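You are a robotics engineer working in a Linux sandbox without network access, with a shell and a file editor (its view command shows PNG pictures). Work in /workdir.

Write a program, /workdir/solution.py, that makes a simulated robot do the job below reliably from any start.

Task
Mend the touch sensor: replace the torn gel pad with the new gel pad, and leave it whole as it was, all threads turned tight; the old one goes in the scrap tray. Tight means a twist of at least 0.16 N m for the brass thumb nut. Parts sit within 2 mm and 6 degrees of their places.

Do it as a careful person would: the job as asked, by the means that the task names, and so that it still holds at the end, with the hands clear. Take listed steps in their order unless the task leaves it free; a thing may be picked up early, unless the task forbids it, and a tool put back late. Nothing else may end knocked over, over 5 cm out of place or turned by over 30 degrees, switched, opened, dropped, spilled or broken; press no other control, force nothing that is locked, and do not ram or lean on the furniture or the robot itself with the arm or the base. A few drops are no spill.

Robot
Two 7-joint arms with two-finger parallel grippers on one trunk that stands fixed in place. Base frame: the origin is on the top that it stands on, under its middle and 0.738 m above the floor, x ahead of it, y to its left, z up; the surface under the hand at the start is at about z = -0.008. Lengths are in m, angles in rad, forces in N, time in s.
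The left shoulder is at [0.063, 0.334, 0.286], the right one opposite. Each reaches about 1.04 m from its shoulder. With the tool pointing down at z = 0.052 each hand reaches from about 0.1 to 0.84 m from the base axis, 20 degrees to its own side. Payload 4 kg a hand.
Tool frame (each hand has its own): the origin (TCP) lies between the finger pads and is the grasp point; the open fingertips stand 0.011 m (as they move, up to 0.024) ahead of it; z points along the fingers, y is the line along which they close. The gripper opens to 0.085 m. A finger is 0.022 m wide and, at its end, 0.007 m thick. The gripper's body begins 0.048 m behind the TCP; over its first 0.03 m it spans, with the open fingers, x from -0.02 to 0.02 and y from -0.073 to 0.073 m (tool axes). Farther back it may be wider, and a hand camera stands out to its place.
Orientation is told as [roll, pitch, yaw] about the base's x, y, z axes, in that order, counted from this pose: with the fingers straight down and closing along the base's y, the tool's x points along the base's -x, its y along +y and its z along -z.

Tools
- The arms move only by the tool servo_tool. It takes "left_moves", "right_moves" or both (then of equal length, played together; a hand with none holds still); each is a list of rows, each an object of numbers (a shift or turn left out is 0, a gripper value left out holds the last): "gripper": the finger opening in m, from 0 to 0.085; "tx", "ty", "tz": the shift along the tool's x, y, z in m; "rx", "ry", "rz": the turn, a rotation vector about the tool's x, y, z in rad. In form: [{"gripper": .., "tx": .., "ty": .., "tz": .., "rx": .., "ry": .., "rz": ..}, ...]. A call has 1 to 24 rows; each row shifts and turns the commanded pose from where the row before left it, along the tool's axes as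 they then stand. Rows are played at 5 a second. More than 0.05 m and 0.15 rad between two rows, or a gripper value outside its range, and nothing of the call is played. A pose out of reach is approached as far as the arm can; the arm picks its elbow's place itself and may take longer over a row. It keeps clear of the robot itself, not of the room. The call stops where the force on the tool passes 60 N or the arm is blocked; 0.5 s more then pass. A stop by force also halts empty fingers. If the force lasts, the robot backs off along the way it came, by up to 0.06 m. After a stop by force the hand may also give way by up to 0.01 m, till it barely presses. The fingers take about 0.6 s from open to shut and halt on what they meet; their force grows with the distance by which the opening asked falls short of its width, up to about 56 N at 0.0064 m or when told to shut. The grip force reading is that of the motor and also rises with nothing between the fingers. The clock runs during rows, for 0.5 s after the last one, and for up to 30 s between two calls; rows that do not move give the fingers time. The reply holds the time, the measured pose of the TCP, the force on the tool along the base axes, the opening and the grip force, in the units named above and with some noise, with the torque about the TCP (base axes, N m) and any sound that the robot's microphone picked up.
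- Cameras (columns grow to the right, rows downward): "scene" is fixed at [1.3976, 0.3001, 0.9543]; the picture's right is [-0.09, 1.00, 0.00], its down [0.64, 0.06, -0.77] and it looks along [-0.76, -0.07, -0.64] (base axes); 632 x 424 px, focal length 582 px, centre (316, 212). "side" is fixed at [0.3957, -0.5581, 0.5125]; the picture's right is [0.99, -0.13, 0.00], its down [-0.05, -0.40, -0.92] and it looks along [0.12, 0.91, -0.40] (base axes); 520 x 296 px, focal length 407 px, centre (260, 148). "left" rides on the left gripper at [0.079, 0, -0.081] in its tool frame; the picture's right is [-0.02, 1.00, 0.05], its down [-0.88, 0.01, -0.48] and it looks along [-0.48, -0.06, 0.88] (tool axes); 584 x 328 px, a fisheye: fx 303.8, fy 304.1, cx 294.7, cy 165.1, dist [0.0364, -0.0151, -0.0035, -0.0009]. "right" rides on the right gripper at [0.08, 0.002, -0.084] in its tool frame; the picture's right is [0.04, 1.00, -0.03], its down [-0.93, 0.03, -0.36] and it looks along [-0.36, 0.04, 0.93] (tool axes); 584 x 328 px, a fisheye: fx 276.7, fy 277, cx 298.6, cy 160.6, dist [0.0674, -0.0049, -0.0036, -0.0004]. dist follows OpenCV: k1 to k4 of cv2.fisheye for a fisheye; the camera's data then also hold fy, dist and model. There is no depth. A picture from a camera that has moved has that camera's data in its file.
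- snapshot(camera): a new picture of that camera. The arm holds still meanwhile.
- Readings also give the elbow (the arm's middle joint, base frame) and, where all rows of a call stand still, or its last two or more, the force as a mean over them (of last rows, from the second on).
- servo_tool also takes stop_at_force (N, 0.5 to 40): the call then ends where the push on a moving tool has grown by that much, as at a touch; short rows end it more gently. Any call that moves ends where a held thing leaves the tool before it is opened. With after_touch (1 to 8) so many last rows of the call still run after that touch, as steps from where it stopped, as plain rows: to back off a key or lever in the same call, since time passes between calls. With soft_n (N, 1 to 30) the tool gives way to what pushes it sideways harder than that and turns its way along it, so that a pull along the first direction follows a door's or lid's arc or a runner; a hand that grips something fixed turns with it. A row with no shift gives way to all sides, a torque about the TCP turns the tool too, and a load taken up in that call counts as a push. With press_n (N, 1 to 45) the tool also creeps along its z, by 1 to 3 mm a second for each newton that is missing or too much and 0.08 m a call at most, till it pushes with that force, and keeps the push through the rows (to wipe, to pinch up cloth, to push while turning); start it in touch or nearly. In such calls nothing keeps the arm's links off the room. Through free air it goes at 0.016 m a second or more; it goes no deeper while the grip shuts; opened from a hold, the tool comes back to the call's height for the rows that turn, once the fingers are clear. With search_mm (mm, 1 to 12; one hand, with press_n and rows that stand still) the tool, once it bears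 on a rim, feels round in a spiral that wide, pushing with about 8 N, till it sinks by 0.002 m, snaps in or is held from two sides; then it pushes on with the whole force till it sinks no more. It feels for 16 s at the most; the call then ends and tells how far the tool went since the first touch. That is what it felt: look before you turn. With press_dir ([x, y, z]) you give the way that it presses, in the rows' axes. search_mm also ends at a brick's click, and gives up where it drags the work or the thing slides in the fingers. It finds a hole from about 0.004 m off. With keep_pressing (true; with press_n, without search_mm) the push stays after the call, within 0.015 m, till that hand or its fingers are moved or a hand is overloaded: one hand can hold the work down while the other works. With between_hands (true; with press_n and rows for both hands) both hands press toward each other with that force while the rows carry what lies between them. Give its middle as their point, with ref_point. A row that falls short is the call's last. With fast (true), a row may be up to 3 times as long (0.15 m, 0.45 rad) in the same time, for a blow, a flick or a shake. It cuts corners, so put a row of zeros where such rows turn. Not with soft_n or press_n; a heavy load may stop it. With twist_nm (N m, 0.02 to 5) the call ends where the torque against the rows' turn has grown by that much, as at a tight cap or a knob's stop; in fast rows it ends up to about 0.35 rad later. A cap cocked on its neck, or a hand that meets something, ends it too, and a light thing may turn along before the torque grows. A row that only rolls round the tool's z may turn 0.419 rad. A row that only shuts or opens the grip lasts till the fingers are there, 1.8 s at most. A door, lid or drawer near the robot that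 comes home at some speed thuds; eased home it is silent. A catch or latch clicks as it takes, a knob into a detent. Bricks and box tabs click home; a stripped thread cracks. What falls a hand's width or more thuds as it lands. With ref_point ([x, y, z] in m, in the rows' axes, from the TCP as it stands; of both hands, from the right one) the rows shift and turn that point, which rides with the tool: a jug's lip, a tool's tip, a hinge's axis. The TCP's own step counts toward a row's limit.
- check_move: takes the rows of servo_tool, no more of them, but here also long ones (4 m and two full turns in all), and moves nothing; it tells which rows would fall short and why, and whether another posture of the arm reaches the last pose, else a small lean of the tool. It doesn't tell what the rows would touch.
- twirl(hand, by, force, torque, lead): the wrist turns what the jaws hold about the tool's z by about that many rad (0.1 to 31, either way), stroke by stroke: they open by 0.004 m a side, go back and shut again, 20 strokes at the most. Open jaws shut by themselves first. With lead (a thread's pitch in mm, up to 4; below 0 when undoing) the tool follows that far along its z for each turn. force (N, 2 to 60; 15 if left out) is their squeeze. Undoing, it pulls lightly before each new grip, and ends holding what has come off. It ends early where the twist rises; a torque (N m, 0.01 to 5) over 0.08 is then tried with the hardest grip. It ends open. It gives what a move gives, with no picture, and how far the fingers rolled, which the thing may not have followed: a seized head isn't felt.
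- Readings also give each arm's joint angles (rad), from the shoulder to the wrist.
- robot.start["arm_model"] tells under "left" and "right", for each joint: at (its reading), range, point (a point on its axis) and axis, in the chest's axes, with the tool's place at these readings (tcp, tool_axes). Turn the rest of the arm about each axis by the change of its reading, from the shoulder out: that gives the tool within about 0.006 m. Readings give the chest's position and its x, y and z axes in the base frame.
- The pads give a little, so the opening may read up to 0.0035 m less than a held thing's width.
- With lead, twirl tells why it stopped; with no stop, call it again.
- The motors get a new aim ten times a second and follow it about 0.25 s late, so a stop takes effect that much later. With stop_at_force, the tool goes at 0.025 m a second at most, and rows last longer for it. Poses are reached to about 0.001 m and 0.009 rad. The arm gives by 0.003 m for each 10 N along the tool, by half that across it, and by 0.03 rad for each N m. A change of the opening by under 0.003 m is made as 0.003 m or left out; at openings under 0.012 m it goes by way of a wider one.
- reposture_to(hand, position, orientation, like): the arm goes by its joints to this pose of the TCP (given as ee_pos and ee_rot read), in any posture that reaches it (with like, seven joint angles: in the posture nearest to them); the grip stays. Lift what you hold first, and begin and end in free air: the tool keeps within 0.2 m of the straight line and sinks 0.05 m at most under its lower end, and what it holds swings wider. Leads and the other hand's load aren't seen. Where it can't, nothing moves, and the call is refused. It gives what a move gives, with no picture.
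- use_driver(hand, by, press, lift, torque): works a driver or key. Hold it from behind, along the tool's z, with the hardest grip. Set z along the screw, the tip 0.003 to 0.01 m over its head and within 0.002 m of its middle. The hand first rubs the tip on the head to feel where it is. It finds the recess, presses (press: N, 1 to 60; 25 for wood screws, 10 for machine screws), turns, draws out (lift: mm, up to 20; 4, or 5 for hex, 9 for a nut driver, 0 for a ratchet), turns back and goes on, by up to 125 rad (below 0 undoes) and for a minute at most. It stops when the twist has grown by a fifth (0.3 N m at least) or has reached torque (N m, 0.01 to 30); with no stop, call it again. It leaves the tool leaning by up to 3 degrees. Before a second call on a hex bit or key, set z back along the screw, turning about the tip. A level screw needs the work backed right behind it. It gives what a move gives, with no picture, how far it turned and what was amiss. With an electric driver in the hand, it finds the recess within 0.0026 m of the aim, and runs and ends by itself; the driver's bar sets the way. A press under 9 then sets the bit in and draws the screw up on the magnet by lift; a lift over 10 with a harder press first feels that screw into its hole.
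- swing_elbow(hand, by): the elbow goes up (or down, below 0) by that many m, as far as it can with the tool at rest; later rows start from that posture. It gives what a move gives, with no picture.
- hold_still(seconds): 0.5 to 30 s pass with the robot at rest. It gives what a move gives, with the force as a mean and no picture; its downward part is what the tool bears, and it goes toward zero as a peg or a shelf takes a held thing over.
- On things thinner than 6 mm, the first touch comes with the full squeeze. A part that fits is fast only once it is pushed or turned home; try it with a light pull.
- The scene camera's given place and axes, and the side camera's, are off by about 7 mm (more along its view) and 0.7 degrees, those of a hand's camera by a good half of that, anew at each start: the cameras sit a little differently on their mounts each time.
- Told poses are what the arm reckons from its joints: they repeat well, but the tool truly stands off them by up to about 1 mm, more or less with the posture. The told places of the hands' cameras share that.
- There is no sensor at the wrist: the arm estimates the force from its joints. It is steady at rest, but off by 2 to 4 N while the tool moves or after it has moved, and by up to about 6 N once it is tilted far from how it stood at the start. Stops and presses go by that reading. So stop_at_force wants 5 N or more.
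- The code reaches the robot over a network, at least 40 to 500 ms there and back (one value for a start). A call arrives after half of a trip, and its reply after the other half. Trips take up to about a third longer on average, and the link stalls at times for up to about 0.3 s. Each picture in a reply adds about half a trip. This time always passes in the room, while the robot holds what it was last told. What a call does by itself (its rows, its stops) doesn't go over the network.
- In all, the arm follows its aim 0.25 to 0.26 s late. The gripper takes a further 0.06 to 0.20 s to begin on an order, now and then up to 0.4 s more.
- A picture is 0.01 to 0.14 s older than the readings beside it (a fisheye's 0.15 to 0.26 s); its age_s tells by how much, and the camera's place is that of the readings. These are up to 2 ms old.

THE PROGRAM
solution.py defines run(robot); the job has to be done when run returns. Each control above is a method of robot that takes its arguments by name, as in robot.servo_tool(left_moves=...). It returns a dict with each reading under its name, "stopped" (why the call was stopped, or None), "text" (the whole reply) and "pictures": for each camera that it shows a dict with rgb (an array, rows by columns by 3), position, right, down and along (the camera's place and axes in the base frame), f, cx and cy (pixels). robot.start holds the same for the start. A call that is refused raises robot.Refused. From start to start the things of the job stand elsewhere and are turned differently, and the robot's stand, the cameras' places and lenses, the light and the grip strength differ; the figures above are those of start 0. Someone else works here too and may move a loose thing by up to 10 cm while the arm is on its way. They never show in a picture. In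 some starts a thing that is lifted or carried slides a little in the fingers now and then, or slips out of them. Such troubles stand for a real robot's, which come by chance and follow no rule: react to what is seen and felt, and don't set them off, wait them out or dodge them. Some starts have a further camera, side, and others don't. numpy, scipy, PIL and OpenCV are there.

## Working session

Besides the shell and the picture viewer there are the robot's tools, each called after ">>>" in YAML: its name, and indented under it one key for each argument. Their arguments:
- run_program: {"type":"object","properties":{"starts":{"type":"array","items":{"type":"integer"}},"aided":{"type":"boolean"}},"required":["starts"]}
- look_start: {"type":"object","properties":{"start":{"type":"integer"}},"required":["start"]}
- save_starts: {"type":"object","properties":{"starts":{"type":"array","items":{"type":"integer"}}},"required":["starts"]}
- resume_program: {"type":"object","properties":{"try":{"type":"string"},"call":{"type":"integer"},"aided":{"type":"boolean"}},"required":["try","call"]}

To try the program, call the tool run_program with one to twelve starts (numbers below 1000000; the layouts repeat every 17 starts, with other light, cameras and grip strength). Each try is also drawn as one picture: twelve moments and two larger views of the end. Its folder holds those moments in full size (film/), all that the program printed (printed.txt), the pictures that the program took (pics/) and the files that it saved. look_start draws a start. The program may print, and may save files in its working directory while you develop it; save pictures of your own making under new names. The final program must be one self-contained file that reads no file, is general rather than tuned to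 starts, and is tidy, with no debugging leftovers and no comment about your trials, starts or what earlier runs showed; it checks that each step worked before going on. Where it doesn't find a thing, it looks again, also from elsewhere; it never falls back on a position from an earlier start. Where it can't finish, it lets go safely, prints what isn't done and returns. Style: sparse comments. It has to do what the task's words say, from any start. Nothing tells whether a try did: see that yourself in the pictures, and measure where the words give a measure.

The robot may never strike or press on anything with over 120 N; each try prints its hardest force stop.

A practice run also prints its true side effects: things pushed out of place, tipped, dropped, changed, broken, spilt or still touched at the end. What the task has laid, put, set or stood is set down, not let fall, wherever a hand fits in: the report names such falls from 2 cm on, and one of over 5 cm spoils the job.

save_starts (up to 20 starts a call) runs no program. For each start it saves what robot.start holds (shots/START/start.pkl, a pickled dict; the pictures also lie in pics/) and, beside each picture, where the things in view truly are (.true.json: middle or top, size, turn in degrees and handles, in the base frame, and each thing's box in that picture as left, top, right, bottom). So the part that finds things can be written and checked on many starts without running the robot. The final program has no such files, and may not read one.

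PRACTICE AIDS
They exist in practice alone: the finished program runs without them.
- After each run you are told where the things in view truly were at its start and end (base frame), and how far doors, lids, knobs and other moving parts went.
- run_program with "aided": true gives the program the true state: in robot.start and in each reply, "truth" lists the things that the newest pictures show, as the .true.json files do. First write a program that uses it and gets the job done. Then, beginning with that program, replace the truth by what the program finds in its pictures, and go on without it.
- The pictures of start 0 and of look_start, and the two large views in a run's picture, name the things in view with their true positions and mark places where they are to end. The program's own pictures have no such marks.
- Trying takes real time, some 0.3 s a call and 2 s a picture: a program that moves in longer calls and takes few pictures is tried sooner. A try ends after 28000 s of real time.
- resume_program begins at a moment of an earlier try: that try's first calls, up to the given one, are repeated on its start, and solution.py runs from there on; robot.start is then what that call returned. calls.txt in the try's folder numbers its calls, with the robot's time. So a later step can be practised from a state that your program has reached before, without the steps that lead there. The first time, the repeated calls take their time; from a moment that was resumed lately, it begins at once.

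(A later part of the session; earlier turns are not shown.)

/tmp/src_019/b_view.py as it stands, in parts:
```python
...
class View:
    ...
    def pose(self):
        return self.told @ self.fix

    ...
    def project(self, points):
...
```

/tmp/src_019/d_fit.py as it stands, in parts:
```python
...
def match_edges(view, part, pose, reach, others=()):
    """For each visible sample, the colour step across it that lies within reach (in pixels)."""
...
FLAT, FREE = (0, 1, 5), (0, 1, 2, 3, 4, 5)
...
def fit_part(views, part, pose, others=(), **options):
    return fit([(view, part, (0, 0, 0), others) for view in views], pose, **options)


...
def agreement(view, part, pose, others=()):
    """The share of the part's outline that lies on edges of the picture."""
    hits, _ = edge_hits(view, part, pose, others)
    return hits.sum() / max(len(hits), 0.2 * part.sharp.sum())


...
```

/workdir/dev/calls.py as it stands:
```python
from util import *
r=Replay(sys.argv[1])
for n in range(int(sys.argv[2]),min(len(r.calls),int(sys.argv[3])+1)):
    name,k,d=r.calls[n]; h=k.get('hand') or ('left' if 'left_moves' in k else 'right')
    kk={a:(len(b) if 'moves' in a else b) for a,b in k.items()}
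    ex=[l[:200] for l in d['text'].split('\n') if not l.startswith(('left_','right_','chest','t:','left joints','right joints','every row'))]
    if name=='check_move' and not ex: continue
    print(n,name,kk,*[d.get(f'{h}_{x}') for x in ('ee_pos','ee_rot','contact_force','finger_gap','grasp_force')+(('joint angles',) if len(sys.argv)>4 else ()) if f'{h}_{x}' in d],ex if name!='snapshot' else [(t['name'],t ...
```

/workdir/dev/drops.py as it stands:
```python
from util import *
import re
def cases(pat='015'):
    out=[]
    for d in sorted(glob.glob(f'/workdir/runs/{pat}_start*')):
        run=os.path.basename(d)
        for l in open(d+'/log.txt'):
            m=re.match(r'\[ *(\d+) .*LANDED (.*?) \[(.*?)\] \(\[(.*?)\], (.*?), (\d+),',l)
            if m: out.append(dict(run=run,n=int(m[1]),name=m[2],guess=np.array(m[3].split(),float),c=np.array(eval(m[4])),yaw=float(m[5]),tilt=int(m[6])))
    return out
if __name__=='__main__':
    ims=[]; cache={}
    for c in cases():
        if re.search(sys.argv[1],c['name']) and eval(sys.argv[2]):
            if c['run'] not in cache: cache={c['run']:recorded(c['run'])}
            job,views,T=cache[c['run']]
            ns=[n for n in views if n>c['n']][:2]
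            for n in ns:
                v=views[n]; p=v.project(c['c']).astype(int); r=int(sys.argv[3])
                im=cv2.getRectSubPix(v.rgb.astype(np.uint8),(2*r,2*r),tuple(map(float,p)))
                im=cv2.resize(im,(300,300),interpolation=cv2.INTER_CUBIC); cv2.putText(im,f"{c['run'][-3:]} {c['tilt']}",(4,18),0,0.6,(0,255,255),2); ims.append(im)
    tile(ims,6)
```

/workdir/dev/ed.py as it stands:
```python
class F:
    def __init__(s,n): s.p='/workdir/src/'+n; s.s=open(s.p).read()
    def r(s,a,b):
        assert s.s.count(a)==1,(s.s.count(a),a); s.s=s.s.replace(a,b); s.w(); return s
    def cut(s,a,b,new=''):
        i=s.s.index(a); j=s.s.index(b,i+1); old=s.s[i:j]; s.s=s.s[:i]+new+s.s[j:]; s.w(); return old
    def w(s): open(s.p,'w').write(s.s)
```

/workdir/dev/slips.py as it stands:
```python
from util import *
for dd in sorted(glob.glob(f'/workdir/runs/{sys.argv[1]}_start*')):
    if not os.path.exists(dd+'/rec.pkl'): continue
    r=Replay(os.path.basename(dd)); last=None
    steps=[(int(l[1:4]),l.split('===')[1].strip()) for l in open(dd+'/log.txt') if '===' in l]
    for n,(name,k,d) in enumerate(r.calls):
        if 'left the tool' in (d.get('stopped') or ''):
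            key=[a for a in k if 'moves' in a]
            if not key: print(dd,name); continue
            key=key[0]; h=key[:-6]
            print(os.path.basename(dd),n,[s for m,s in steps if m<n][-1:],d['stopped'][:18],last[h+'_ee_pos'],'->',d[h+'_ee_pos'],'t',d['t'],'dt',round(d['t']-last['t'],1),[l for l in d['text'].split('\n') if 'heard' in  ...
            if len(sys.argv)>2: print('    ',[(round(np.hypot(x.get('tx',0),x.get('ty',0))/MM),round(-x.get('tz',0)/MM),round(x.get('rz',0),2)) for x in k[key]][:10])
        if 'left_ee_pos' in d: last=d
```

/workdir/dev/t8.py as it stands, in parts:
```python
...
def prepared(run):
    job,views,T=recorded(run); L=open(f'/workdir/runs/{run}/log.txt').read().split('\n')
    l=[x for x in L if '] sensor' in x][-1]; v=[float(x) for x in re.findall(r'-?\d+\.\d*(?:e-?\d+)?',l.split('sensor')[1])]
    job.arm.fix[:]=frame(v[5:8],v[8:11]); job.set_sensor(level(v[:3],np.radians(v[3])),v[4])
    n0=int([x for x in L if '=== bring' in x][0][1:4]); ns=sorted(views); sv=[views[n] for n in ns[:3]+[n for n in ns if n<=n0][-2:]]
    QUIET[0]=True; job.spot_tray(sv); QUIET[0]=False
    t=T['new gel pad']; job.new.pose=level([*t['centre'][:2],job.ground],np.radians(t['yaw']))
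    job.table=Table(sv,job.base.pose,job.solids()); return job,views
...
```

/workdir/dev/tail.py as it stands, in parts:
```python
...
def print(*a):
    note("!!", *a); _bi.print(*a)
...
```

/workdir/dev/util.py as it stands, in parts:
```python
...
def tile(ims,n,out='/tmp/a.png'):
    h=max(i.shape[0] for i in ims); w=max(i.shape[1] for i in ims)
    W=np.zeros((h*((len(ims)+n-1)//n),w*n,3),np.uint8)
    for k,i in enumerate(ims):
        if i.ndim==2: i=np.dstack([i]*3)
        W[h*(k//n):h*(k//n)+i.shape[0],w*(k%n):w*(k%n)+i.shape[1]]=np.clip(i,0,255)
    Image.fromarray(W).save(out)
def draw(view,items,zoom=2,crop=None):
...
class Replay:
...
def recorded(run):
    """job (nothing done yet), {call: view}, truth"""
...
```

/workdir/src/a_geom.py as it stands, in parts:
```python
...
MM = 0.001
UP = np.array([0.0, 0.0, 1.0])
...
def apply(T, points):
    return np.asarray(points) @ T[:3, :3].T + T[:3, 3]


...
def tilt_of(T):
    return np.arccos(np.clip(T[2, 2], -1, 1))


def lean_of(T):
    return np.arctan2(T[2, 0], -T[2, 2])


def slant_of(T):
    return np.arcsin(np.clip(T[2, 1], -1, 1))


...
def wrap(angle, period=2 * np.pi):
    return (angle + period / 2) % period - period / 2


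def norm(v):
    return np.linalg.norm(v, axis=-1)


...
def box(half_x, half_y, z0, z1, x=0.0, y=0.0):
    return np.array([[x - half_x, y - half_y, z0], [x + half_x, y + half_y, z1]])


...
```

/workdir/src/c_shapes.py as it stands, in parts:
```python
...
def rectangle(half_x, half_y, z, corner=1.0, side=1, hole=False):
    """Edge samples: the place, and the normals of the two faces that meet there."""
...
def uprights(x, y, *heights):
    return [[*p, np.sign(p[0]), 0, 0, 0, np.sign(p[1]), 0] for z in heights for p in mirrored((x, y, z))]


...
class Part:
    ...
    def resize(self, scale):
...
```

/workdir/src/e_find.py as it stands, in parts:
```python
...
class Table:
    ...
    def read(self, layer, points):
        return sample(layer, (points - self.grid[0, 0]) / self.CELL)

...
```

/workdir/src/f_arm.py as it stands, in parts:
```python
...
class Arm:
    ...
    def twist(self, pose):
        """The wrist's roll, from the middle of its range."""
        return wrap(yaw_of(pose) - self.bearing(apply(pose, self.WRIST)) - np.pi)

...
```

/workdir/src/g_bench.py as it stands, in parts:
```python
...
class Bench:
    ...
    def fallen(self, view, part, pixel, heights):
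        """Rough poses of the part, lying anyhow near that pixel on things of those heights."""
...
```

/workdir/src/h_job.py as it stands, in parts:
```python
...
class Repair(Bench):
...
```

View /workdir/runs/020_start110/film.png

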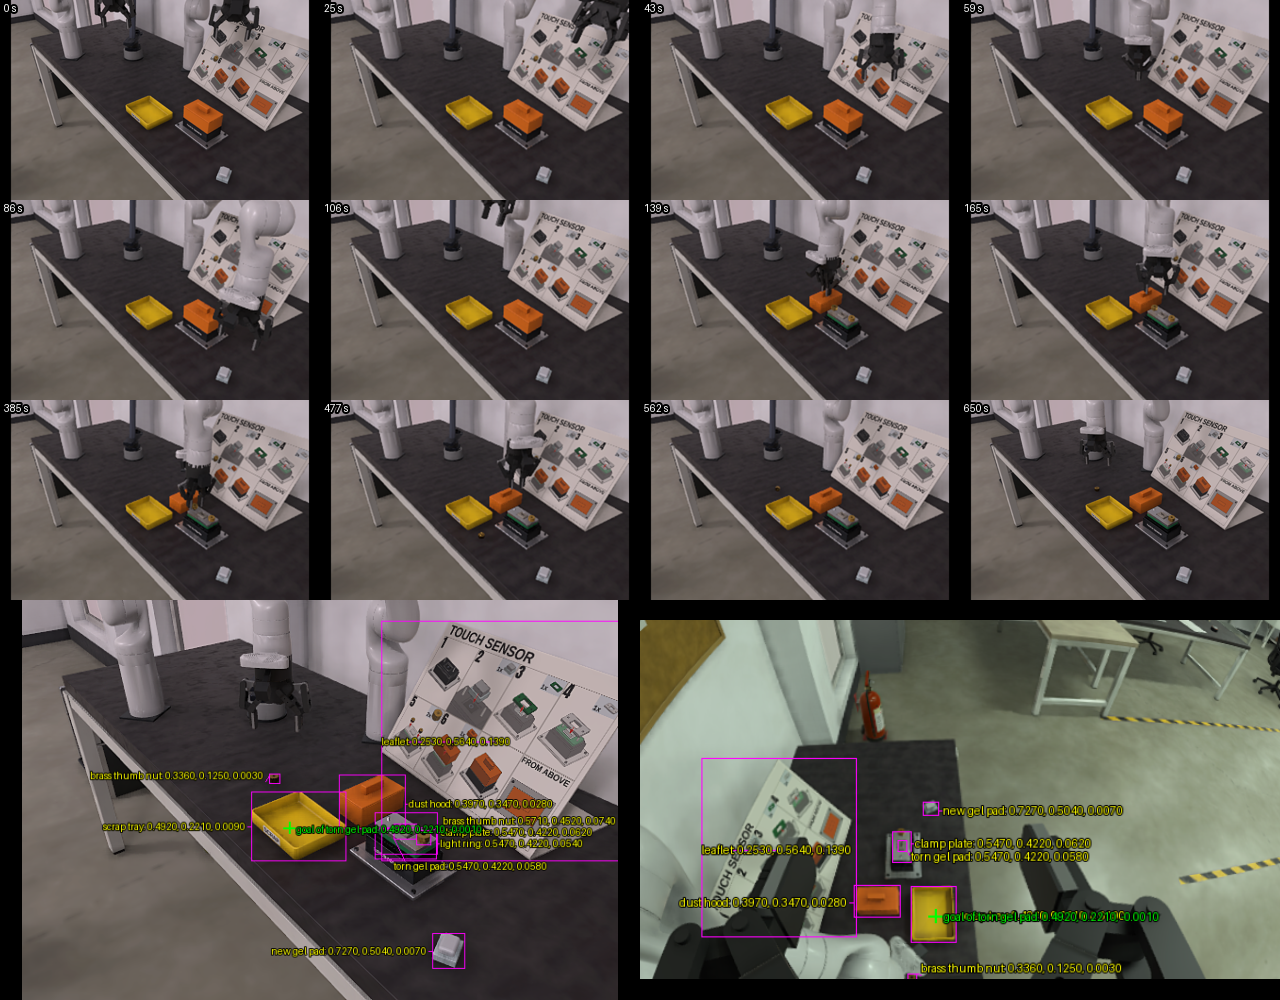

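```bash
cd /workdir/dev && cat > t17.py <<'E'
from util import *
def model(arm,pose):
    wrist=apply(pose,arm.WRIST)-arm.shoulder; span,radius=norm(wrist),norm(wrist[:2])
    forearm=np.arcsin(wrist[2]/span)-np.arccos(np.clip((arm.FOREARM**2+span**2-arm.UPPER_ARM**2)/(2*arm.FOREARM*span),-1,1))
    out=np.array([*wrist[:2]/radius,0]); along=np.cos(forearm)*out+np.sin(forearm)*UP
    x,y,z=pose[:3,:3].T
    return np.arctan2(along@y,along@x),np.arccos(along@z),span
rows=[]
for d in sorted(glob.glob('/workdir/runs/019_*')+glob.glob('/workdir/runs/020_*')):
    r=Replay(os.path.basename(d)); job=Repair(r); worst=(0,0)
    for n,(name,k,x) in enumerate(r.calls):
        key=[a for a in k if 'moves' in a]
        if name!='servo_tool': continue
        arm=job.arms[key[0][0]=='r']; arm.read(x)
        wrist=apply(arm.pose,arm.WRIST)-arm.shoulder; u,p=np.cross(wrist,UP),np.cross(wrist,arm.elbow-arm.shoulder)
        tilt=np.arccos(u@p/norm(u)/norm(p)); lat=abs((arm.elbow-arm.shoulder)@u/norm(u))
        if n>8:
            rows.append((arm.twist(arm.pose),*model(arm,arm.pose),arm.sense*arm.joints[6],arm.joints[5],tilt,lat)); worst=max(worst,(lat,n,tilt))
        if '020_start110' in d and 163<n<170: print(n,np.array(rows[-1]))
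    print(d[-12:],np.round(worst,2))
R=np.array(rows); ok=(R[:,6]<0.3)&(R[:,5]>0.2); print(np.percentile(abs(R[ok,1]-R[ok,4]),[50,90,100]),np.percentile(abs(R[ok,1]+R[ok,4]),[50,90,100]))
print(np.percentile(R[:,6],[50,75,90,97,99]),np.percentile(R[:,7],[50,75,90,97,99]))
E
python3 t17.py
```

```text
019_start130 [  0.24 102.     0.93]
019_start138 [  0.21 135.     0.74]
019_start139 [ 0.15 97.    0.64]
019_start144 [  0.18 110.     0.71]
019_start145 [  0.13 104.     0.62]
019_start146 [ 0.15 61.    0.72]
019_start147 [  0.3  136.     1.34]
019_start148 [  0.15 113.     0.66]
019_start149 [ 0.15 99.    0.63]
019_start150 [  0.18 108.     0.73]
019_start151 [ 0.27 59.    1.12]
019_start152 [ 0.14 99.    0.62]
020_start107 [  0.22 111.     0.83]
020_start108 [  0.23 181.     1.08]
020_start109 [  0.19 104.     0.76]
164 [-1.1215 -2.2807  0.5961  0.3728 -0.97    0.187   0.6183  0.1758]
166 [-1.7474 -3.0267  1.0541  0.2597 -2.875   0.627   0.462   0.1395]
168 [-1.7561  2.9557  1.0072  0.2615 -3.016   0.126   0.908   0.2469]
169 [-1.7446  2.9188  0.9843  0.2624 -3.032   0.03    0.9783  0.2605]
020_start110 [  0.3  175.     1.32]
020_start111 [  0.28 188.     1.24]
020_start112 [ 0.18 59.    0.89]
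020_start113 [  0.24 102.     0.9 ]
020_start114 [ 0.16 62.    0.73]
020_start115 [  0.18 253.     0.61]
020_start116 [  0.23 163.     1.14]
020_start117 [ 0.25 58.    1.05]
020_start138 [  0.16 104.     0.6 ]
[0.0976 0.2407 5.8293] [0.7813 2.3225 5.3283]
[0.0995 0.2027 0.3766 0.6631 0.9321] [0.0252 0.0484 0.0956 0.1657 0.2396]
```

```bash
cd /workdir/dev && python3 - <<'E'
from util import *
for d in sorted(glob.glob('/workdir/runs/0*_start*')):
    if not os.path.exists(d+'/rec.pkl'): continue
    r=Replay(os.path.basename(d))
    L=[(n,[l for l in x['text'].split('\n') if 'leant' in l or 'struck' in l][:1]) for n,(_,_,x) in enumerate(r.calls) if 'leant' in x.get('text','') or 'struck' in x.get('text','')]
    if L: print(d[-14:],L[:2])
E
python3 calls.py 019_start147 128 140 j | cut -c1-260;  python3 calls.py 019_start151 54 62 j | cut -c1-260; python3 calls.py 019_start130 96 104 j | cut -c1-260
```

```text
uns/009_start3 [(19, ['the left wrist leant on something, up to 60 N']), (21, ['the left wrist leant on something, up to 12 N'])]
s/020_start110 [(169, ['the left upper arm leant on something, up to 68 N']), (170, ['the left upper arm leant on something, up to 18 N'])]
128 servo_tool {'right_moves': 1} [0.3102, -0.4217, 0.0986] [-0.002, 0.004, 0.925] [1.8, -1.4, -0.7] 0.0316 0.1 [-1.269, 1.028, -1.609, 2.344, 1.141, 1.229, 3.056] []
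129 twirl {'hand': 'right', 'by': -31.0, 'lead': -1.0, 'force': 30} [0.3101, -0.4212, 0.1] [0.0, -0.002, 0.922] [0.7, -2.7, 1.3] 0.0316 0.0 [-1.278, 1.026, -1.614, 2.344, 1.134, 1.227, 3.06] ['fingers rolled: -12.566', 'strokes: 5']
130 servo_tool {'right_moves': 3} [0.3101, -0.4212, 0.1] [0.0, -0.002, 0.922] [0.7, -2.8, 1.5] 0.0207 79.6 [-1.278, 1.026, -1.616, 2.344, 1.134, 1.227, 3.06] []
131 servo_tool {'right_moves': 16} [0.3101, -0.4212, 0.1001] [0.0, -0.003, 0.922] [1.6, -2.4, -8.8] 0.0207 79.9 [-1.276, 1.037, -1.625, 2.344, 1.138, 1.239, 3.054] []
132 servo_tool {'right_moves': 3} [0.31, -0.4212, 0.1] [0.0, -0.002, 0.922] [0.2, -3.0, 1.2] 0.0316 0.1 [-1.276, 1.037, -1.623, 2.344, 1.138, 1.239, 3.054] []
133 servo_tool {'right_moves': 1} [0.31, -0.4213, 0.1021] [0.0, -0.002, 0.922] [1.1, -1.0, 0.3] 0.0316 0.1 [-1.278, 1.033, -1.63, 2.34, 1.131, 1.243, 3.058] []
134 twirl {'hand': 'right', 'by': -31.0, 'lead': -1.0, 'force': 30} [0.3095, -0.4211, 0.1074] [0.0, -0.005, 0.916] [0.3, -2.5, -3.1] 0.0207 79.8 [-1.288, 1.037, -1.656, 2.335, 1.117, 1.262, 3.056] ['fingers rolled: -6.283', 'strokes: 3', 'stopped: it has come 
135 servo_tool {'right_moves': 3} [0.3095, -0.4211, 0.1074] [0.0, -0.005, 0.916] [0.4, -2.5, -3.1] 0.0207 79.7 [-1.288, 1.037, -1.656, 2.335, 1.117, 1.262, 3.056] []
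136 servo_tool {'right_moves': 16} [0.3091, -0.4213, 0.1375] [0.0, -0.005, 0.916] [3.6, -2.0, 0.1] 0.0207 79.2 [-1.304, 1.068, -1.803, 2.292, 1.045, 1.398, 3.056] []
138 servo_tool {'right_moves': 15} [0.3473, -0.3954, 0.1312] [-0.002, -0.004, -0.852] [-0.3, -2.2, -0.2] 0.0207 79.9 [-1.159, 0.716, -1.401, 2.218, 0.883, 0.998, 1.52] []
139 swing_elbow {'hand': 'right', 'by': 0.3} [0.3472, -0.3956, 0.1307] [-0.002, -0.004, -0.85] [1.3, -2.2, 0.4] 0.0207 79.1 [-0.541, 0.284, -0.38, 2.236, 0.178, 0.646, 2.323] ['right hand out of reach, approached as far as the arm can: row 1']
140 servo_tool {'right_moves': 16} [0.3907, -0.3626, 0.1227] [-0.005, 0.002, -2.908] [-0.3, -4.0, -1.5] 0.0207 79.5 [0.005, 0.342, 0.141, 2.15, -0.087, 0.654, 0.431] []
54 servo_tool {'right_moves': 4} [0.2119, -0.2496, 0.3373] [-0.002, 0.349, -1.415] [0.5, -0.3, -1.9] 0.0851 0.2 [0.267, -0.361, 0.255, 2.091, -0.258, 1.452, 1.733] []
55 snapshot {'camera': 'right'} [('new gel pad', [0.107, 0.212, 0.004], -75.0, 0), ('dust hood', [0.144, 0.065, 0.077], 96.0, 0)]
57 servo_tool {'right_moves': 9} [0.2307, -0.1144, 0.3375] [0.001, 0.347, -2.124] [-0.5, -1.4, -1.3] 0.0851 0.0 [0.101, -0.384, -0.424, 2.07, -0.349, 1.129, 0.599] []
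58 swing_elbow {'hand': 'right', 'by': 0.3} [0.2311, -0.114, 0.3373] [0.0, 0.351, -2.123] [-1.4, -1.0, -3.0] 0.0851 0.0 [0.363, -0.351, -0.278, 2.075, -0.251, 1.087, 0.461] ['right hand out of reach, approached as far as the arm can: row 1']
59 servo_tool {'right_moves': 12} [0.1524, -0.117, 0.3373] [0.002, 0.351, 3.065] [-1.0, 1.5, 1.5] 0.0851 0.0 [-0.175, -0.691, -0.86, 1.977, -0.284, 1.375, -0.689] []
60 swing_elbow {'hand': 'right', 'by': 0.3} [0.1524, -0.1172, 0.3373] [0.002, 0.349, 3.067] [-2.3, 2.0, -1.1] 0.0851 0.1 [0.791, -0.25, -0.614, 1.983, 0.211, 1.335, -1.515] ['right hand out of reach, approached as far as the arm can: row 1']
61 servo_tool {'right_moves': 5} [0.1362, -0.1202, 0.3375] [-0.002, 0.351, 2.864] [-2.1, 1.5, -1.4] 0.0851 0.1 [0.74, -0.208, -0.731, 1.944, 0.211, 1.412, -1.775] []
62 snapshot {'camera': 'right'} [('new gel pad', [0.107, 0.212, 0.004], -75.0, 0), ('dust hood', [0.144, 0.065, 0.077], 96.0, 0)]
96 servo_tool {'right_moves': 4} [0.3628, -0.4769, 0.1383] [0.002, 0.0, 2.596] [0.4, -0.5, 2.5] 0.0353 0.1 [-0.506, 0.319, -0.066, 2.11, 0.033, 0.712, -0.127] []
97 servo_tool {'right_moves': 8, 'stop_at_force': 7} [0.3625, -0.4761, 0.0986] [0.002, 0.0, 2.597] [-0.8, -0.7, 4.6] 0.0353 0.1 [-0.496, 0.407, -0.056, 2.162, 0.044, 0.574, -0.138] []
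98 twirl {'hand': 'right', 'by': -31.0, 'lead': -1.0, 'force': 30} [0.363, -0.4762, 0.1017] [0.0, -0.004, 0.328] [0.5, 1.0, 2.2] 0.0313 0.1 [-1.215, 0.696, -1.114, 2.136, 0.86, 0.859, 3.037] ['fingers rolled: -16.581', 'strokes: 6']
99 servo_tool {'right_moves': 1} [0.3635, -0.4765, 0.0994] [0.002, -0.004, 0.328] [0.2, -0.1, 3.3] 0.0313 0.4 [-1.222, 0.721, -1.133, 2.138, 0.888, 0.873, 3.011] []
100 twirl {'hand': 'right', 'by': -31.0, 'lead': -1.0, 'force': 30} [0.3627, -0.4762, 0.1054] [-0.005, 0.002, 0.328] [-0.4, -1.2, 0.8] 0.0208 95.7 [-1.255, 0.761, -1.222, 2.131, 0.93, 0.949, 2.955] ['fingers rolled: -9.425', 'strokes: 4', 'stopped: it has come
101 servo_tool {'right_moves': 3} [0.3627, -0.4762, 0.1054] [-0.005, 0.002, 0.328] [-0.4, -1.1, 0.8] 0.0208 96.5 [-1.255, 0.761, -1.222, 2.131, 0.93, 0.948, 2.955] []
102 servo_tool {'right_moves': 16} [0.3628, -0.4761, 0.1353] [-0.005, 0.002, 0.328] [-2.0, -0.5, -0.9] 0.0208 95.0 [-1.33, 0.827, -1.424, 2.091, 0.942, 1.129, 2.911] []
104 servo_tool {'right_moves': 16} [0.3706, -0.5223, 0.1301] [-0.002, 0.002, -1.555] [0.6, 0.0, 1.3] 0.0208 95.3 [-1.21, 0.571, -0.923, 2.012, 0.604, 0.859, 1.534] []
```

```bash
cd /workdir/dev && python3 - <<'E'
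from ed import F
F('f_arm.py').r('''        wrist, twist = apply(pose, self.WRIST) - self.shoulder, abs(self.twist(pose))
        span, radius = norm(wrist), norm(wrist[:2])
        if not 0.26 < span < 0.71 or radius < 0.17 or twist > 2.4:
''','''        wrist, twist = apply(pose, self.WRIST) - self.shoulder, self.twist(pose)
        span, radius = norm(wrist), norm(wrist[:2])
        if not 0.26 + 0.03 * (pose[2, 2] > -0.75) < span < 0.71 or radius < 0.17 or abs(twist) > 2.4:
''').r('''        swivel, roll = np.abs(np.arctan2([out[0] * z[1] - out[1] * z[0], along @ y], [under @ z, along @ x]))
''','''        swivel = abs(np.arctan2(out[0] * z[1] - out[1] * z[0], under @ z))
        roll = abs(twist + wrap(np.arctan2(along @ y, along @ x) - twist))
''').r('''        return (0.5 * twist ** 2 + 3 * abs(lean_of(pose)) + 6 * abs(slant_of(pose)) + 2 * max(0, swivel - 1)
                + 30 * max(0, span - 0.66) + 8 * max(0, 0.4 - bend))''','''        return (0.5 * twist ** 2 + 3 * abs(lean_of(pose)) + 6 * abs(slant_of(pose)) + 2 * max(0, swivel - 1)
                + 30 * max(0, span - 0.66) + 8 * max(0, 0.4 - bend) + 8 * max(0, roll - 2.4))''')
E
python3 slips.py '0[12]*' r | grep -v test | cut -c1-330
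```

```text
010_start15 153 ['bring clamp plate put_aside'] stopped in row 7 ( [0.1443, 0.0659, 0.0811] -> [0.1443, 0.0652, 0.098] t 680.6 dt 1.9 [] {} 39.2
     [(0, 2, -0.0), (0, 2, -0.0), (0, 2, -0.0), (0, 2, -0.0), (0, 2, -0.0), (0, 2, -0.0), (0, 2, -0.0), (0, 2, -0.0), (0, 2, -0.0), (0, 2, -0.0)]
010_start15 172 ['bring clamp plate put_aside'] stopped in row 9 ( [0.1445, 0.0651, 0.0827] -> [0.1444, 0.0648, 0.1029] t 709.7 dt 2.3 [] {} 39.2
     [(0, 2, -0.0), (0, 2, -0.0), (0, 2, -0.0), (0, 2, -0.0), (0, 2, -0.0), (0, 2, -0.0), (0, 2, -0.0), (0, 2, -0.0), (0, 2, -0.0), (0, 2, -0.0)]
010_start15 193 ['bring clamp plate put_aside'] stopped in row 5 ( [0.1434, 0.0654, 0.1115] -> [0.1891, 0.1773, 0.1223] t 741.2 dt 2.3 [] {} 39.3
     [(0, 11, -0.0), (35, 0, 0.0), (35, 0, 0.0), (35, 0, 0.0), (35, 0, -0.0), (35, 0, -0.0), (35, 0, -0.0), (35, 0, -0.0)]
010_start9 170 ['bring clamp plate put_aside'] stopped in row 10  [0.4672, 0.1587, 0.115] -> [0.3482, 0.0427, 0.1143] t 715.3 dt 2.2 [] {} 59.6
     [(19, 0, 0.07), (19, 0, 0.07), (19, 0, 0.07), (19, 0, 0.07), (19, 0, 0.07), (19, 0, 0.07), (18, 0, 0.07), (18, 0, 0.07), (18, 0, 0.08), (18, 0, 0.08)]
012_start1 185 ['bring torn gel pad put_in_tray'] stopped in row 5 ( [0.5536, 0.3, 0.1066] -> [0.513, 0.287, 0.1564] t 580.9 dt 1.9 [] {} 44.3
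     [(0, 23, -0.0), (14, 9, 0.1), (14, 9, 0.1), (13, 10, 0.11), (13, 11, 0.11), (14, 12, 0.11), (14, 12, 0.11), (18, 13, 0.12), (18, 13, 0.12), (23, 14, 0.13)]
012_start5 331 ['bring dust hood put_on_seat'] stopped in row 5 ( [0.2072, 0.0452, 0.099] -> [0.2389, 0.0761, 0.1781] t 1374.1 dt 1.8 ['heard: thud'] {} 55.9
     [(0, 40, -0.0), (0, 40, -0.0), (19, 0, -0.13), (19, 0, -0.13), (13, 0, -0.09), (13, 0, -0.09), (13, 0, -0.09), (13, 0, -0.09), (13, 0, -0.09), (13, 0, -0.09)]
012_start9 167 ['bring clamp plate put_aside'] stopped in row 8 ( [0.651, 0.3443, 0.105] -> [0.5073, 0.2158, 0.1096] t 692.0 dt 2.6 [] {} 58.8
     [(0, 4, 0.0), (39, 0, 0.12), (39, 0, 0.12), (39, 0, 0.13), (39, 0, 0.13), (19, 0, 0.07), (19, 0, 0.07), (19, 0, 0.07), (19, 0, 0.07), (19, 0, 0.08)]
015_start114 69 ['bring dust hood put_aside'] stopped in row 12  [0.5973, 0.2868, 0.1242] -> [0.5973, 0.2867, 0.1529] t 132.4 dt 2.9 ['heard: pop'] {} 77.5
     [(0, 2, -0.0), (0, 3, -0.0), (0, 3, -0.0), (0, 3, -0.0), (0, 3, -0.0), (0, 3, -0.0), (0, 3, -0.0), (0, 3, -0.0), (0, 3, -0.0), (0, 3, -0.0)]
015_start116 178 ['drop clamp plate'] stopped in row 10  [0.5141, 0.2469, 0.0839] -> [0.5141, 0.2473, 0.107] t 484.1 dt 2.4 [] {} 49.7
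     [(0, 3, -0.0), (0, 3, -0.0), (0, 3, -0.0), (0, 2, -0.0), (0, 3, -0.0), (0, 3, -0.0), (0, 3, -0.0), (0, 3, -0.0), (0, 2, -0.0), (0, 3, -0.0)]
018_start136 166 ['bring clamp plate put_aside'] stopped in row 15  [0.4974, 0.2076, 0.1093] -> [0.3263, 0.0233, 0.1166] t 713.0 dt 4.3 [] {} 38.9
     [(0, 6, 0.0), (18, 0, 0.09), (18, 0, 0.09), (18, 0, 0.1), (18, 0, 0.1), (18, 0, 0.1), (18, 0, 0.1), (18, 0, 0.1), (18, 0, 0.1), (18, 0, 0.1)]
018_start138 154 ['bring clamp plate put_aside'] stopped in row 8 ( [0.1623, -0.0053, 0.1148] -> [0.3851, -0.1222, 0.1211] t 622.6 dt 3.0 [] {} 73.0
     [(0, 6, 0.0), (36, 0, -0.03), (36, 0, -0.02), (36, 0, -0.01), (36, 0, -0.0), (36, 0, 0.0), (36, 0, 0.01), (36, 0, 0.01)]
019_start130 106 ['bring first thumb nut put_aside'] stopped in row 14  [0.3703, -0.5219, 0.1298] -> [0.3782, -0.5643, 0.1245] t 317.4 dt 3.1 ['heard: thud'] {} 95.6
     [(2, 0, 0.09), (2, 0, 0.09), (2, 0, 0.09), (3, 0, 0.13), (3, 0, 0.13), (3, 0, 0.13), (3, 0, 0.13), (4, 0, 0.13), (4, 0, 0.13), (4, 0, 0.13)]
019_start130 231 ['bring first thumb nut put_aside'] stopped in row 8 ( [0.4006, -0.3625, 0.0499] -> [0.4006, -0.3629, 0.0372] t 524.3 dt 1.8 [] {'stop_at_force': 7} 89.0
     [(1, -2, -0.0), (1, -2, -0.0), (1, -2, -0.0), (1, -2, -0.0), (1, -2, -0.0), (1, -2, -0.0), (1, -2, -0.0), (1, -2, -0.0), (1, -2, -0.0), (1, -2, -0.0)]
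019_start139 176 ['bring light ring put_aside'] stopped in row 8 ( [0.3197, 0.0149, 0.0394] -> [0.3188, 0.0146, 0.025] t 653.5 dt 2.1 [] {'stop_at_force': 7} 33.3
     [(0, -2, 0.0), (0, -2, 0.0), (0, -2, 0.0), (0, -2, 0.0), (0, -2, 0.0), (0, -2, 0.0), (0, -2, 0.0), (0, -2, 0.0), (0, -2, 0.0), (0, -2, 0.0)]
019_start146 70 ['bring dust hood put_aside'] stopped in row 6 ( [0.5748, 0.4152, 0.1548] -> [0.6654, 0.3229, 0.1638] t 139.4 dt 2.8 ['heard: thud, thud'] {} 40.7
     [(0, 34, 0.0), (32, 0, 0.0), (32, 0, 0.0), (32, 0, -0.0), (32, 0, -0.0), (0, -36, 0.0), (0, 0, 0.0), (0, 0, 0.0)]
020_start112 162 ['bring first thumb nut put_aside'] stopped in row 12  [0.4152, 0.3099, 0.1167] -> [0.322, 0.0335, 0.1594] t 494.8 dt 2.8 ['heard: thud'] {} 41.0
     [(36, 1, 0.06), (35, 6, 0.08), (36, 10, 0.08), (36, 15, 0.07), (18, 10, 0.02), (17, 10, 0.02), (17, 12, 0.01), (17, 13, 0.01), (16, 14, 0.0), (15, 15, 0.0)]
020_start112 187 ['bring first thumb nut put_aside'] stopped in row 3 ( [0.4117, 0.062, 0.0261] -> [0.412, 0.0624, 0.0561] t 536.6 dt 1.4 [] {} 41.1
     [(0, 10, -0.0), (0, 10, -0.0), (0, 10, -0.0)]
020_start114 73 ['bring dust hood put_aside'] stopped in row 5 ( [0.5372, 0.0765, 0.1534] -> [0.5366, 0.0761, 0.1317] t 151.6 dt 1.7 [] {'stop_at_force': 10} 77.9
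     [(0, -5, 0.0), (0, -5, 0.0), (0, -5, 0.0), (0, -5, 0.0), (0, -5, 0.0), (0, -5, 0.0), (0, -5, 0.0), (0, -5, 0.0), (0, -5, 0.0), (0, -5, 0.0)]
020_start115 69 ['bring dust hood put_aside'] stopped in row 6 ( [0.6096, 0.3848, 0.1559] -> [0.4803, 0.3356, 0.1902] t 134.9 dt 2.6 [] {} 57.5
     [(0, 35, 0.0), (35, 0, 0.12), (35, 0, 0.12), (35, 0, 0.13), (35, 0, 0.13), (17, 0, 0.07), (17, 0, 0.07), (17, 0, 0.07), (17, 0, 0.07)]
020_start116 192 ['bring first thumb nut put_aside'] stopped in row 24  [0.6681, 0.0532, 0.1374] -> [0.2459, -0.1116, 0.2181] t 553.4 dt 5.2 ['heard: thud'] {} 47.3
     [(22, -3, 0.09), (22, -4, 0.09), (22, -4, 0.09), (24, -3, 0.08), (24, -5, 0.08), (24, -6, 0.08), (25, -4, 0.08), (25, -6, 0.08), (25, -7, 0.08), (25, -5, 0.07)]
020_start116 248 ['bring first thumb nut put_aside'] stopped in row 6 ( [0.649, 0.1764, 0.052] -> [0.6509, 0.173, 0.108] t 650.8 dt 3.0 ['heard: thud'] {} 47.4
     [(17, 29, -0.0), (17, 29, -0.0), (17, 29, -0.0), (11, -19, -0.02), (8, -20, -0.02), (6, -13, -0.01), (4, -14, -0.01), (3, -7, -0.01), (3, -7, -0.01), (3, 1, -0.0)]
```

```bash
cd /workdir/dev && python3 - <<'E'
from drops import *
ims=[]
for c in cases():
    if 'hood' in c['name']:
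        print(c['run'],c['n'],c['c'],c['tilt'])
        if c['tilt']>8 and c['c'][2]>-0.1:
            job,views,T=recorded(c['run'])
            for n in [n for n in views if n>c['n']][:2]:
                im=views[n].rgb.astype(np.uint8)[:,92:492].copy(); cv2.putText(im,f"{c['run'][-3:]} {n} {c['tilt']}",(4,18),0,0.6,(0,255,255),2); ims.append(im)
job,views,T=recorded('020_start115')
ns=[n for n in views if n>69][:4]
for n in ns:
    im=views[n].rgb.astype(np.uint8)[:,92:492].copy(); cv2.putText(im,f"115 {n}",(4,18),0,0.6,(0,255,255),2); ims.append(im); print(n,[(t['centre'],t['tilt']) for t in views[n].truth if 'hood' in t['name']])
tile(ims,4)
E
```

```text
015_start107 396 [0.242 0.109 0.029] 0
015_start108 358 [0.54  0.29  0.066] 53
015_start110 369 [0.329 0.292 0.027] 144
015_start111 380 [0.483 0.368 0.024] 165
015_start115 386 [0.44  0.356 0.037] 7
015_start116 347 [ 1.085 -0.564 -0.698] 90
015_start117 412 [ 0.589  0.427 -0.705] 144
015_start118 363 [0.546 0.266 0.061] 39
75 [([0.381, 0.21, 0.031], 144)]
78 [([0.381, 0.21, 0.031], 144)]
82 [([0.381, 0.21, 0.031], 144)]
86 [([0.381, 0.21, 0.031], 144)]
```

View /tmp/a.png

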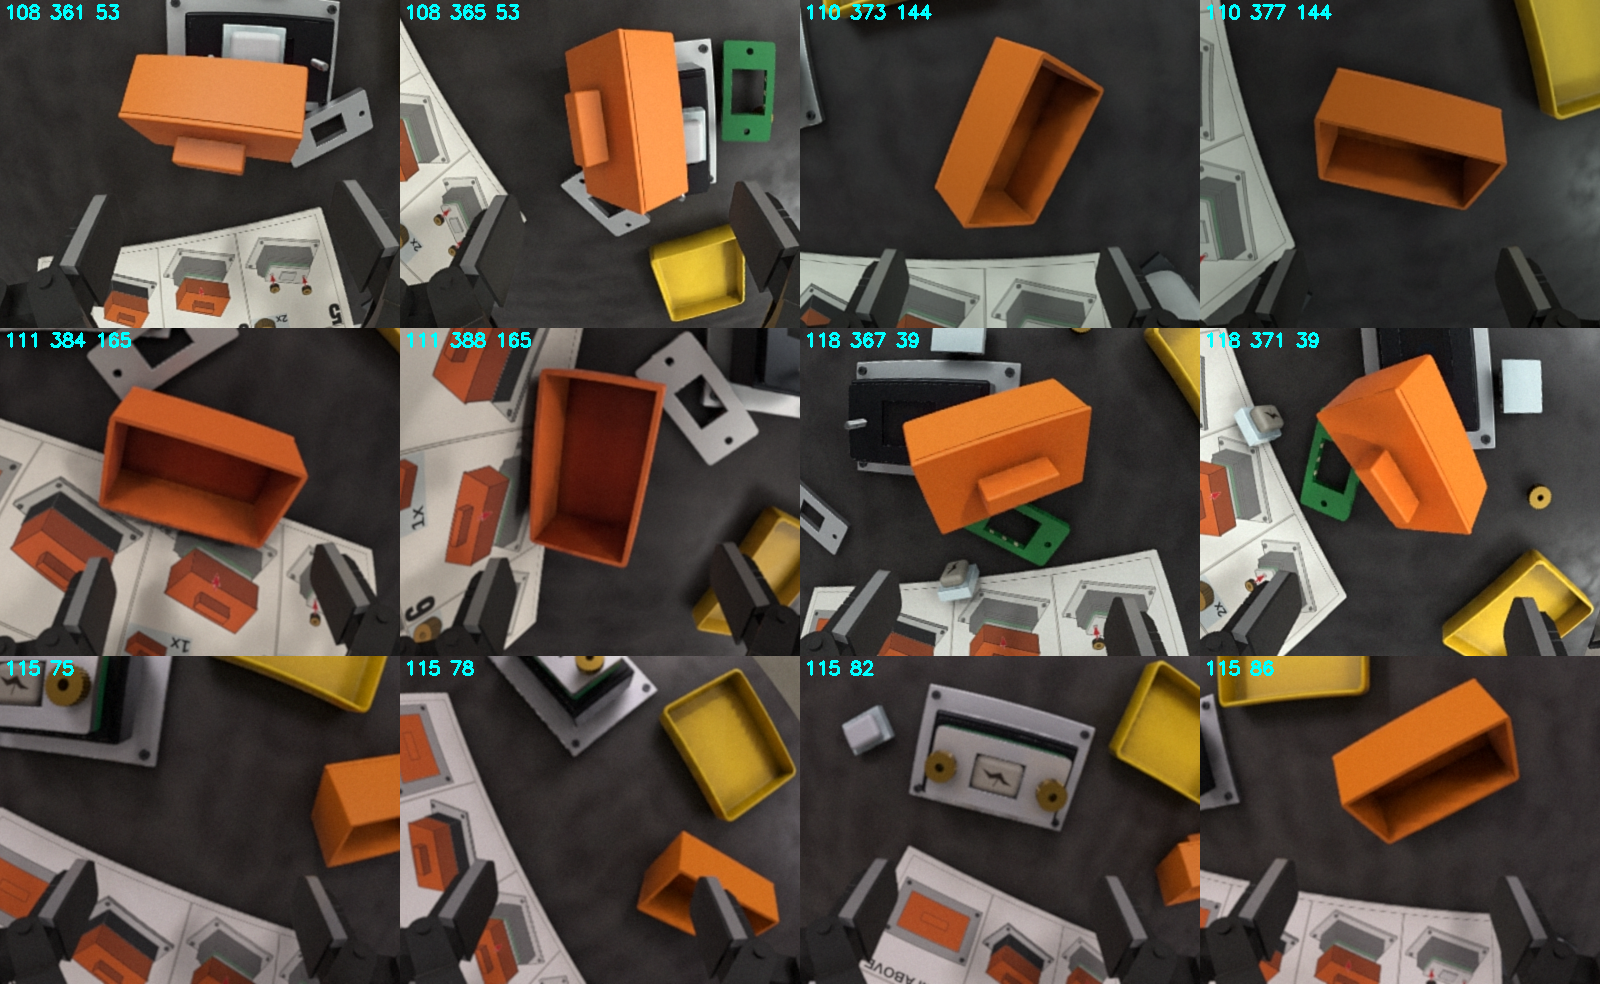

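```bash
cd /workdir/dev && grep -n "roll = abs" ../src/f_arm.py; cat > t18.py <<'E'
from t8 import *
from scipy.optimize import least_squares
def measure(data,make,x0):
    # make(x) -> edges ; data: (view, pose, scale)
    x=np.array(x0,float)
    def part(x,s):
        p=Part('h','hood'); p.drawing={**p.drawing,'edges':make(x),'boxes':BOX}; p.resize(s); return p
    for reach in (4,3,2):
        M=[match_edges(v,part(x,s),T,reach) for v,T,s in data]
        def f(x):
            c={}
            return np.concatenate([((v.project(apply(T,c.setdefault(s,None) or np.array(make(x))[i,:3]*s*MM))-fd)*n).sum(1)*np.sqrt(w) for (v,T,s),(i,fd,n,w) in zip(data,M)])
        r=least_squares(f,x,loss='cauchy',f_scale=0.4,diff_step=1e-4); x=r.x
    print(np.round(x,2),'n',len(r.fun),'found',np.mean(np.concatenate([m[3] for m in M])>0.25).round(2),'rms',np.median(abs(r.fun)).round(2))
BOX=[box(59,35,45,48),box(24.5,7.5,48,67)]+[b for s in(-1,1) for b in (box(1.2,35,0.3,45,x=s*57.8),box(59,1.2,0.3,45,y=s*33.8))]
data=[]
for run in ['019_start%d'%k for k in (130,138,139,144,145,147,148,149)]:
    job,views=prepared(run); data+=[(views[n],job.hood.seat,job.hood.scale) for n in sorted(views)[3:7]]
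def rect(hx,hy,z,n=(4,14),**k):
    a=np.array(rectangle(*n0,z,**k),float); a[:,0]*=hx/n0[0]; a[:,1]*=hy/n0[1]; return a.tolist()
n0=(25,8); measure(data,lambda x:rect(*x),[25,8,68])
measure(data,lambda x:uprights(*x,*range(6,44,4)),[59.2,35.2])
data=[]
for run,ns,c in (('015_start110',(373,377),(0.329,0.292,0.027)),('015_start111',(384,388),(0.483,0.368,0.024)),('020_start115',(86,90),(0.381,0.21,0.031))):
    job,views=prepared(run); h=job.hood; V=[views[n] for n in ns if n in views]
    h.drawing={**h.drawing,'edges':h.drawing['edges']+uprights(59.3,35.2,*range(6,44,4)),'boxes':BOX,'tilts':(2.5,2.9)}; h.resize(h.scale)
    P=[fit_part(V,h,T,free=FREE,reaches=(12,8,5,3,2)) for T in job.fallen(V[0],h,V[0].project(np.array(c)),[job.ground])]
    S=[min(agreement(v,h,T) for v in V) for T in P]; T=P[np.argmax(S)]; print(len(V),np.round(S,2),apply(T,h.middle),np.degrees(tilt_of(T)))
    data+=[(v,T,h.scale) for v in V]
n0=(56.4,32.4); measure(data,lambda x:rect(*x,0,side=-1,hole=True),[56.4,32.4])
E
python3 t18.py
```

```text
60:        roll = abs(twist + wrap(np.arctan2(along @ y, along @ x) - twist))
[24.43  7.56 67.3 ] n 1216 found 0.96 rms 0.25
[58.88 34.89] n 0 found nan rms nan
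2 [0.81 0.81 0.47 0.47 0.48 0.46 0.42 0.42 0.47 0.41] [0.3284 0.2916 0.0278] 141.4182987878149
2 [0.66 0.3  0.28 0.4  0.32 0.27 0.3  0.26 0.24 0.43] [0.483  0.3685 0.0236] 160.90874308689754
2 [0.95 0.82 0.95 0.54 0.52 0.58 0.61 0.52 0.56 0.54] [0.3814 0.21   0.0315] 143.25661361432486
[55.66 35.5 ] n 590 found 0.97 rms 0.23
numpy/_core/fromnumeric.py:3860: RuntimeWarning: Mean of empty slice.
  return _methods._mean(a, axis=axis, dtype=dtype,
numpy/_core/_methods.py:144: RuntimeWarning: invalid value encountered in scalar divide
  ret = ret.dtype.type(ret / rcount)
```

```bash
cd /workdir/dev && cat >> t18.py <<'E'
ims=[]
E0=rectangle(59.2,35,48)+rectangle(59.6,35.4,0.3,side=-1)+uprights(59,35,*range(6,44,4))+rectangle(24.6,7.7,67.5)
for k in range(0,6,2):
    h=Part('h','hood'); h.drawing={**h.drawing,'edges':E0+rectangle(56.4,32.4,0,side=-1,hole=True),'boxes':BOX}; h.resize(data[k][2])
    V=[d[0] for d in data[k:k+2]]; T=fit_part(V,h,data[k][1],free=FREE,reaches=(8,5,3,2,2)); print(apply(T,h.middle),np.degrees(tilt_of(T)),[agreement(v,h,T) for v in V])
    ims+=[draw(v,[(h,T,[])],3)[100:850,500:1250] for v in V]
tile(ims,3)
E
python3 t18.py 2>/dev/null | tail -3
```

```text
[0.3285 0.2916 0.0269] 143.68383571809898 [np.float64(0.8641044505109063), np.float64(0.8274544223472046)]
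[0.4831 0.3685 0.024 ] 164.04850081491017 [np.float64(0.8657567578454334), np.float64(0.8188713178949486)]
[0.3813 0.2102 0.0314] 143.450915561936 [np.float64(0.8662017488818583), np.float64(0.8352144641406251)]
```

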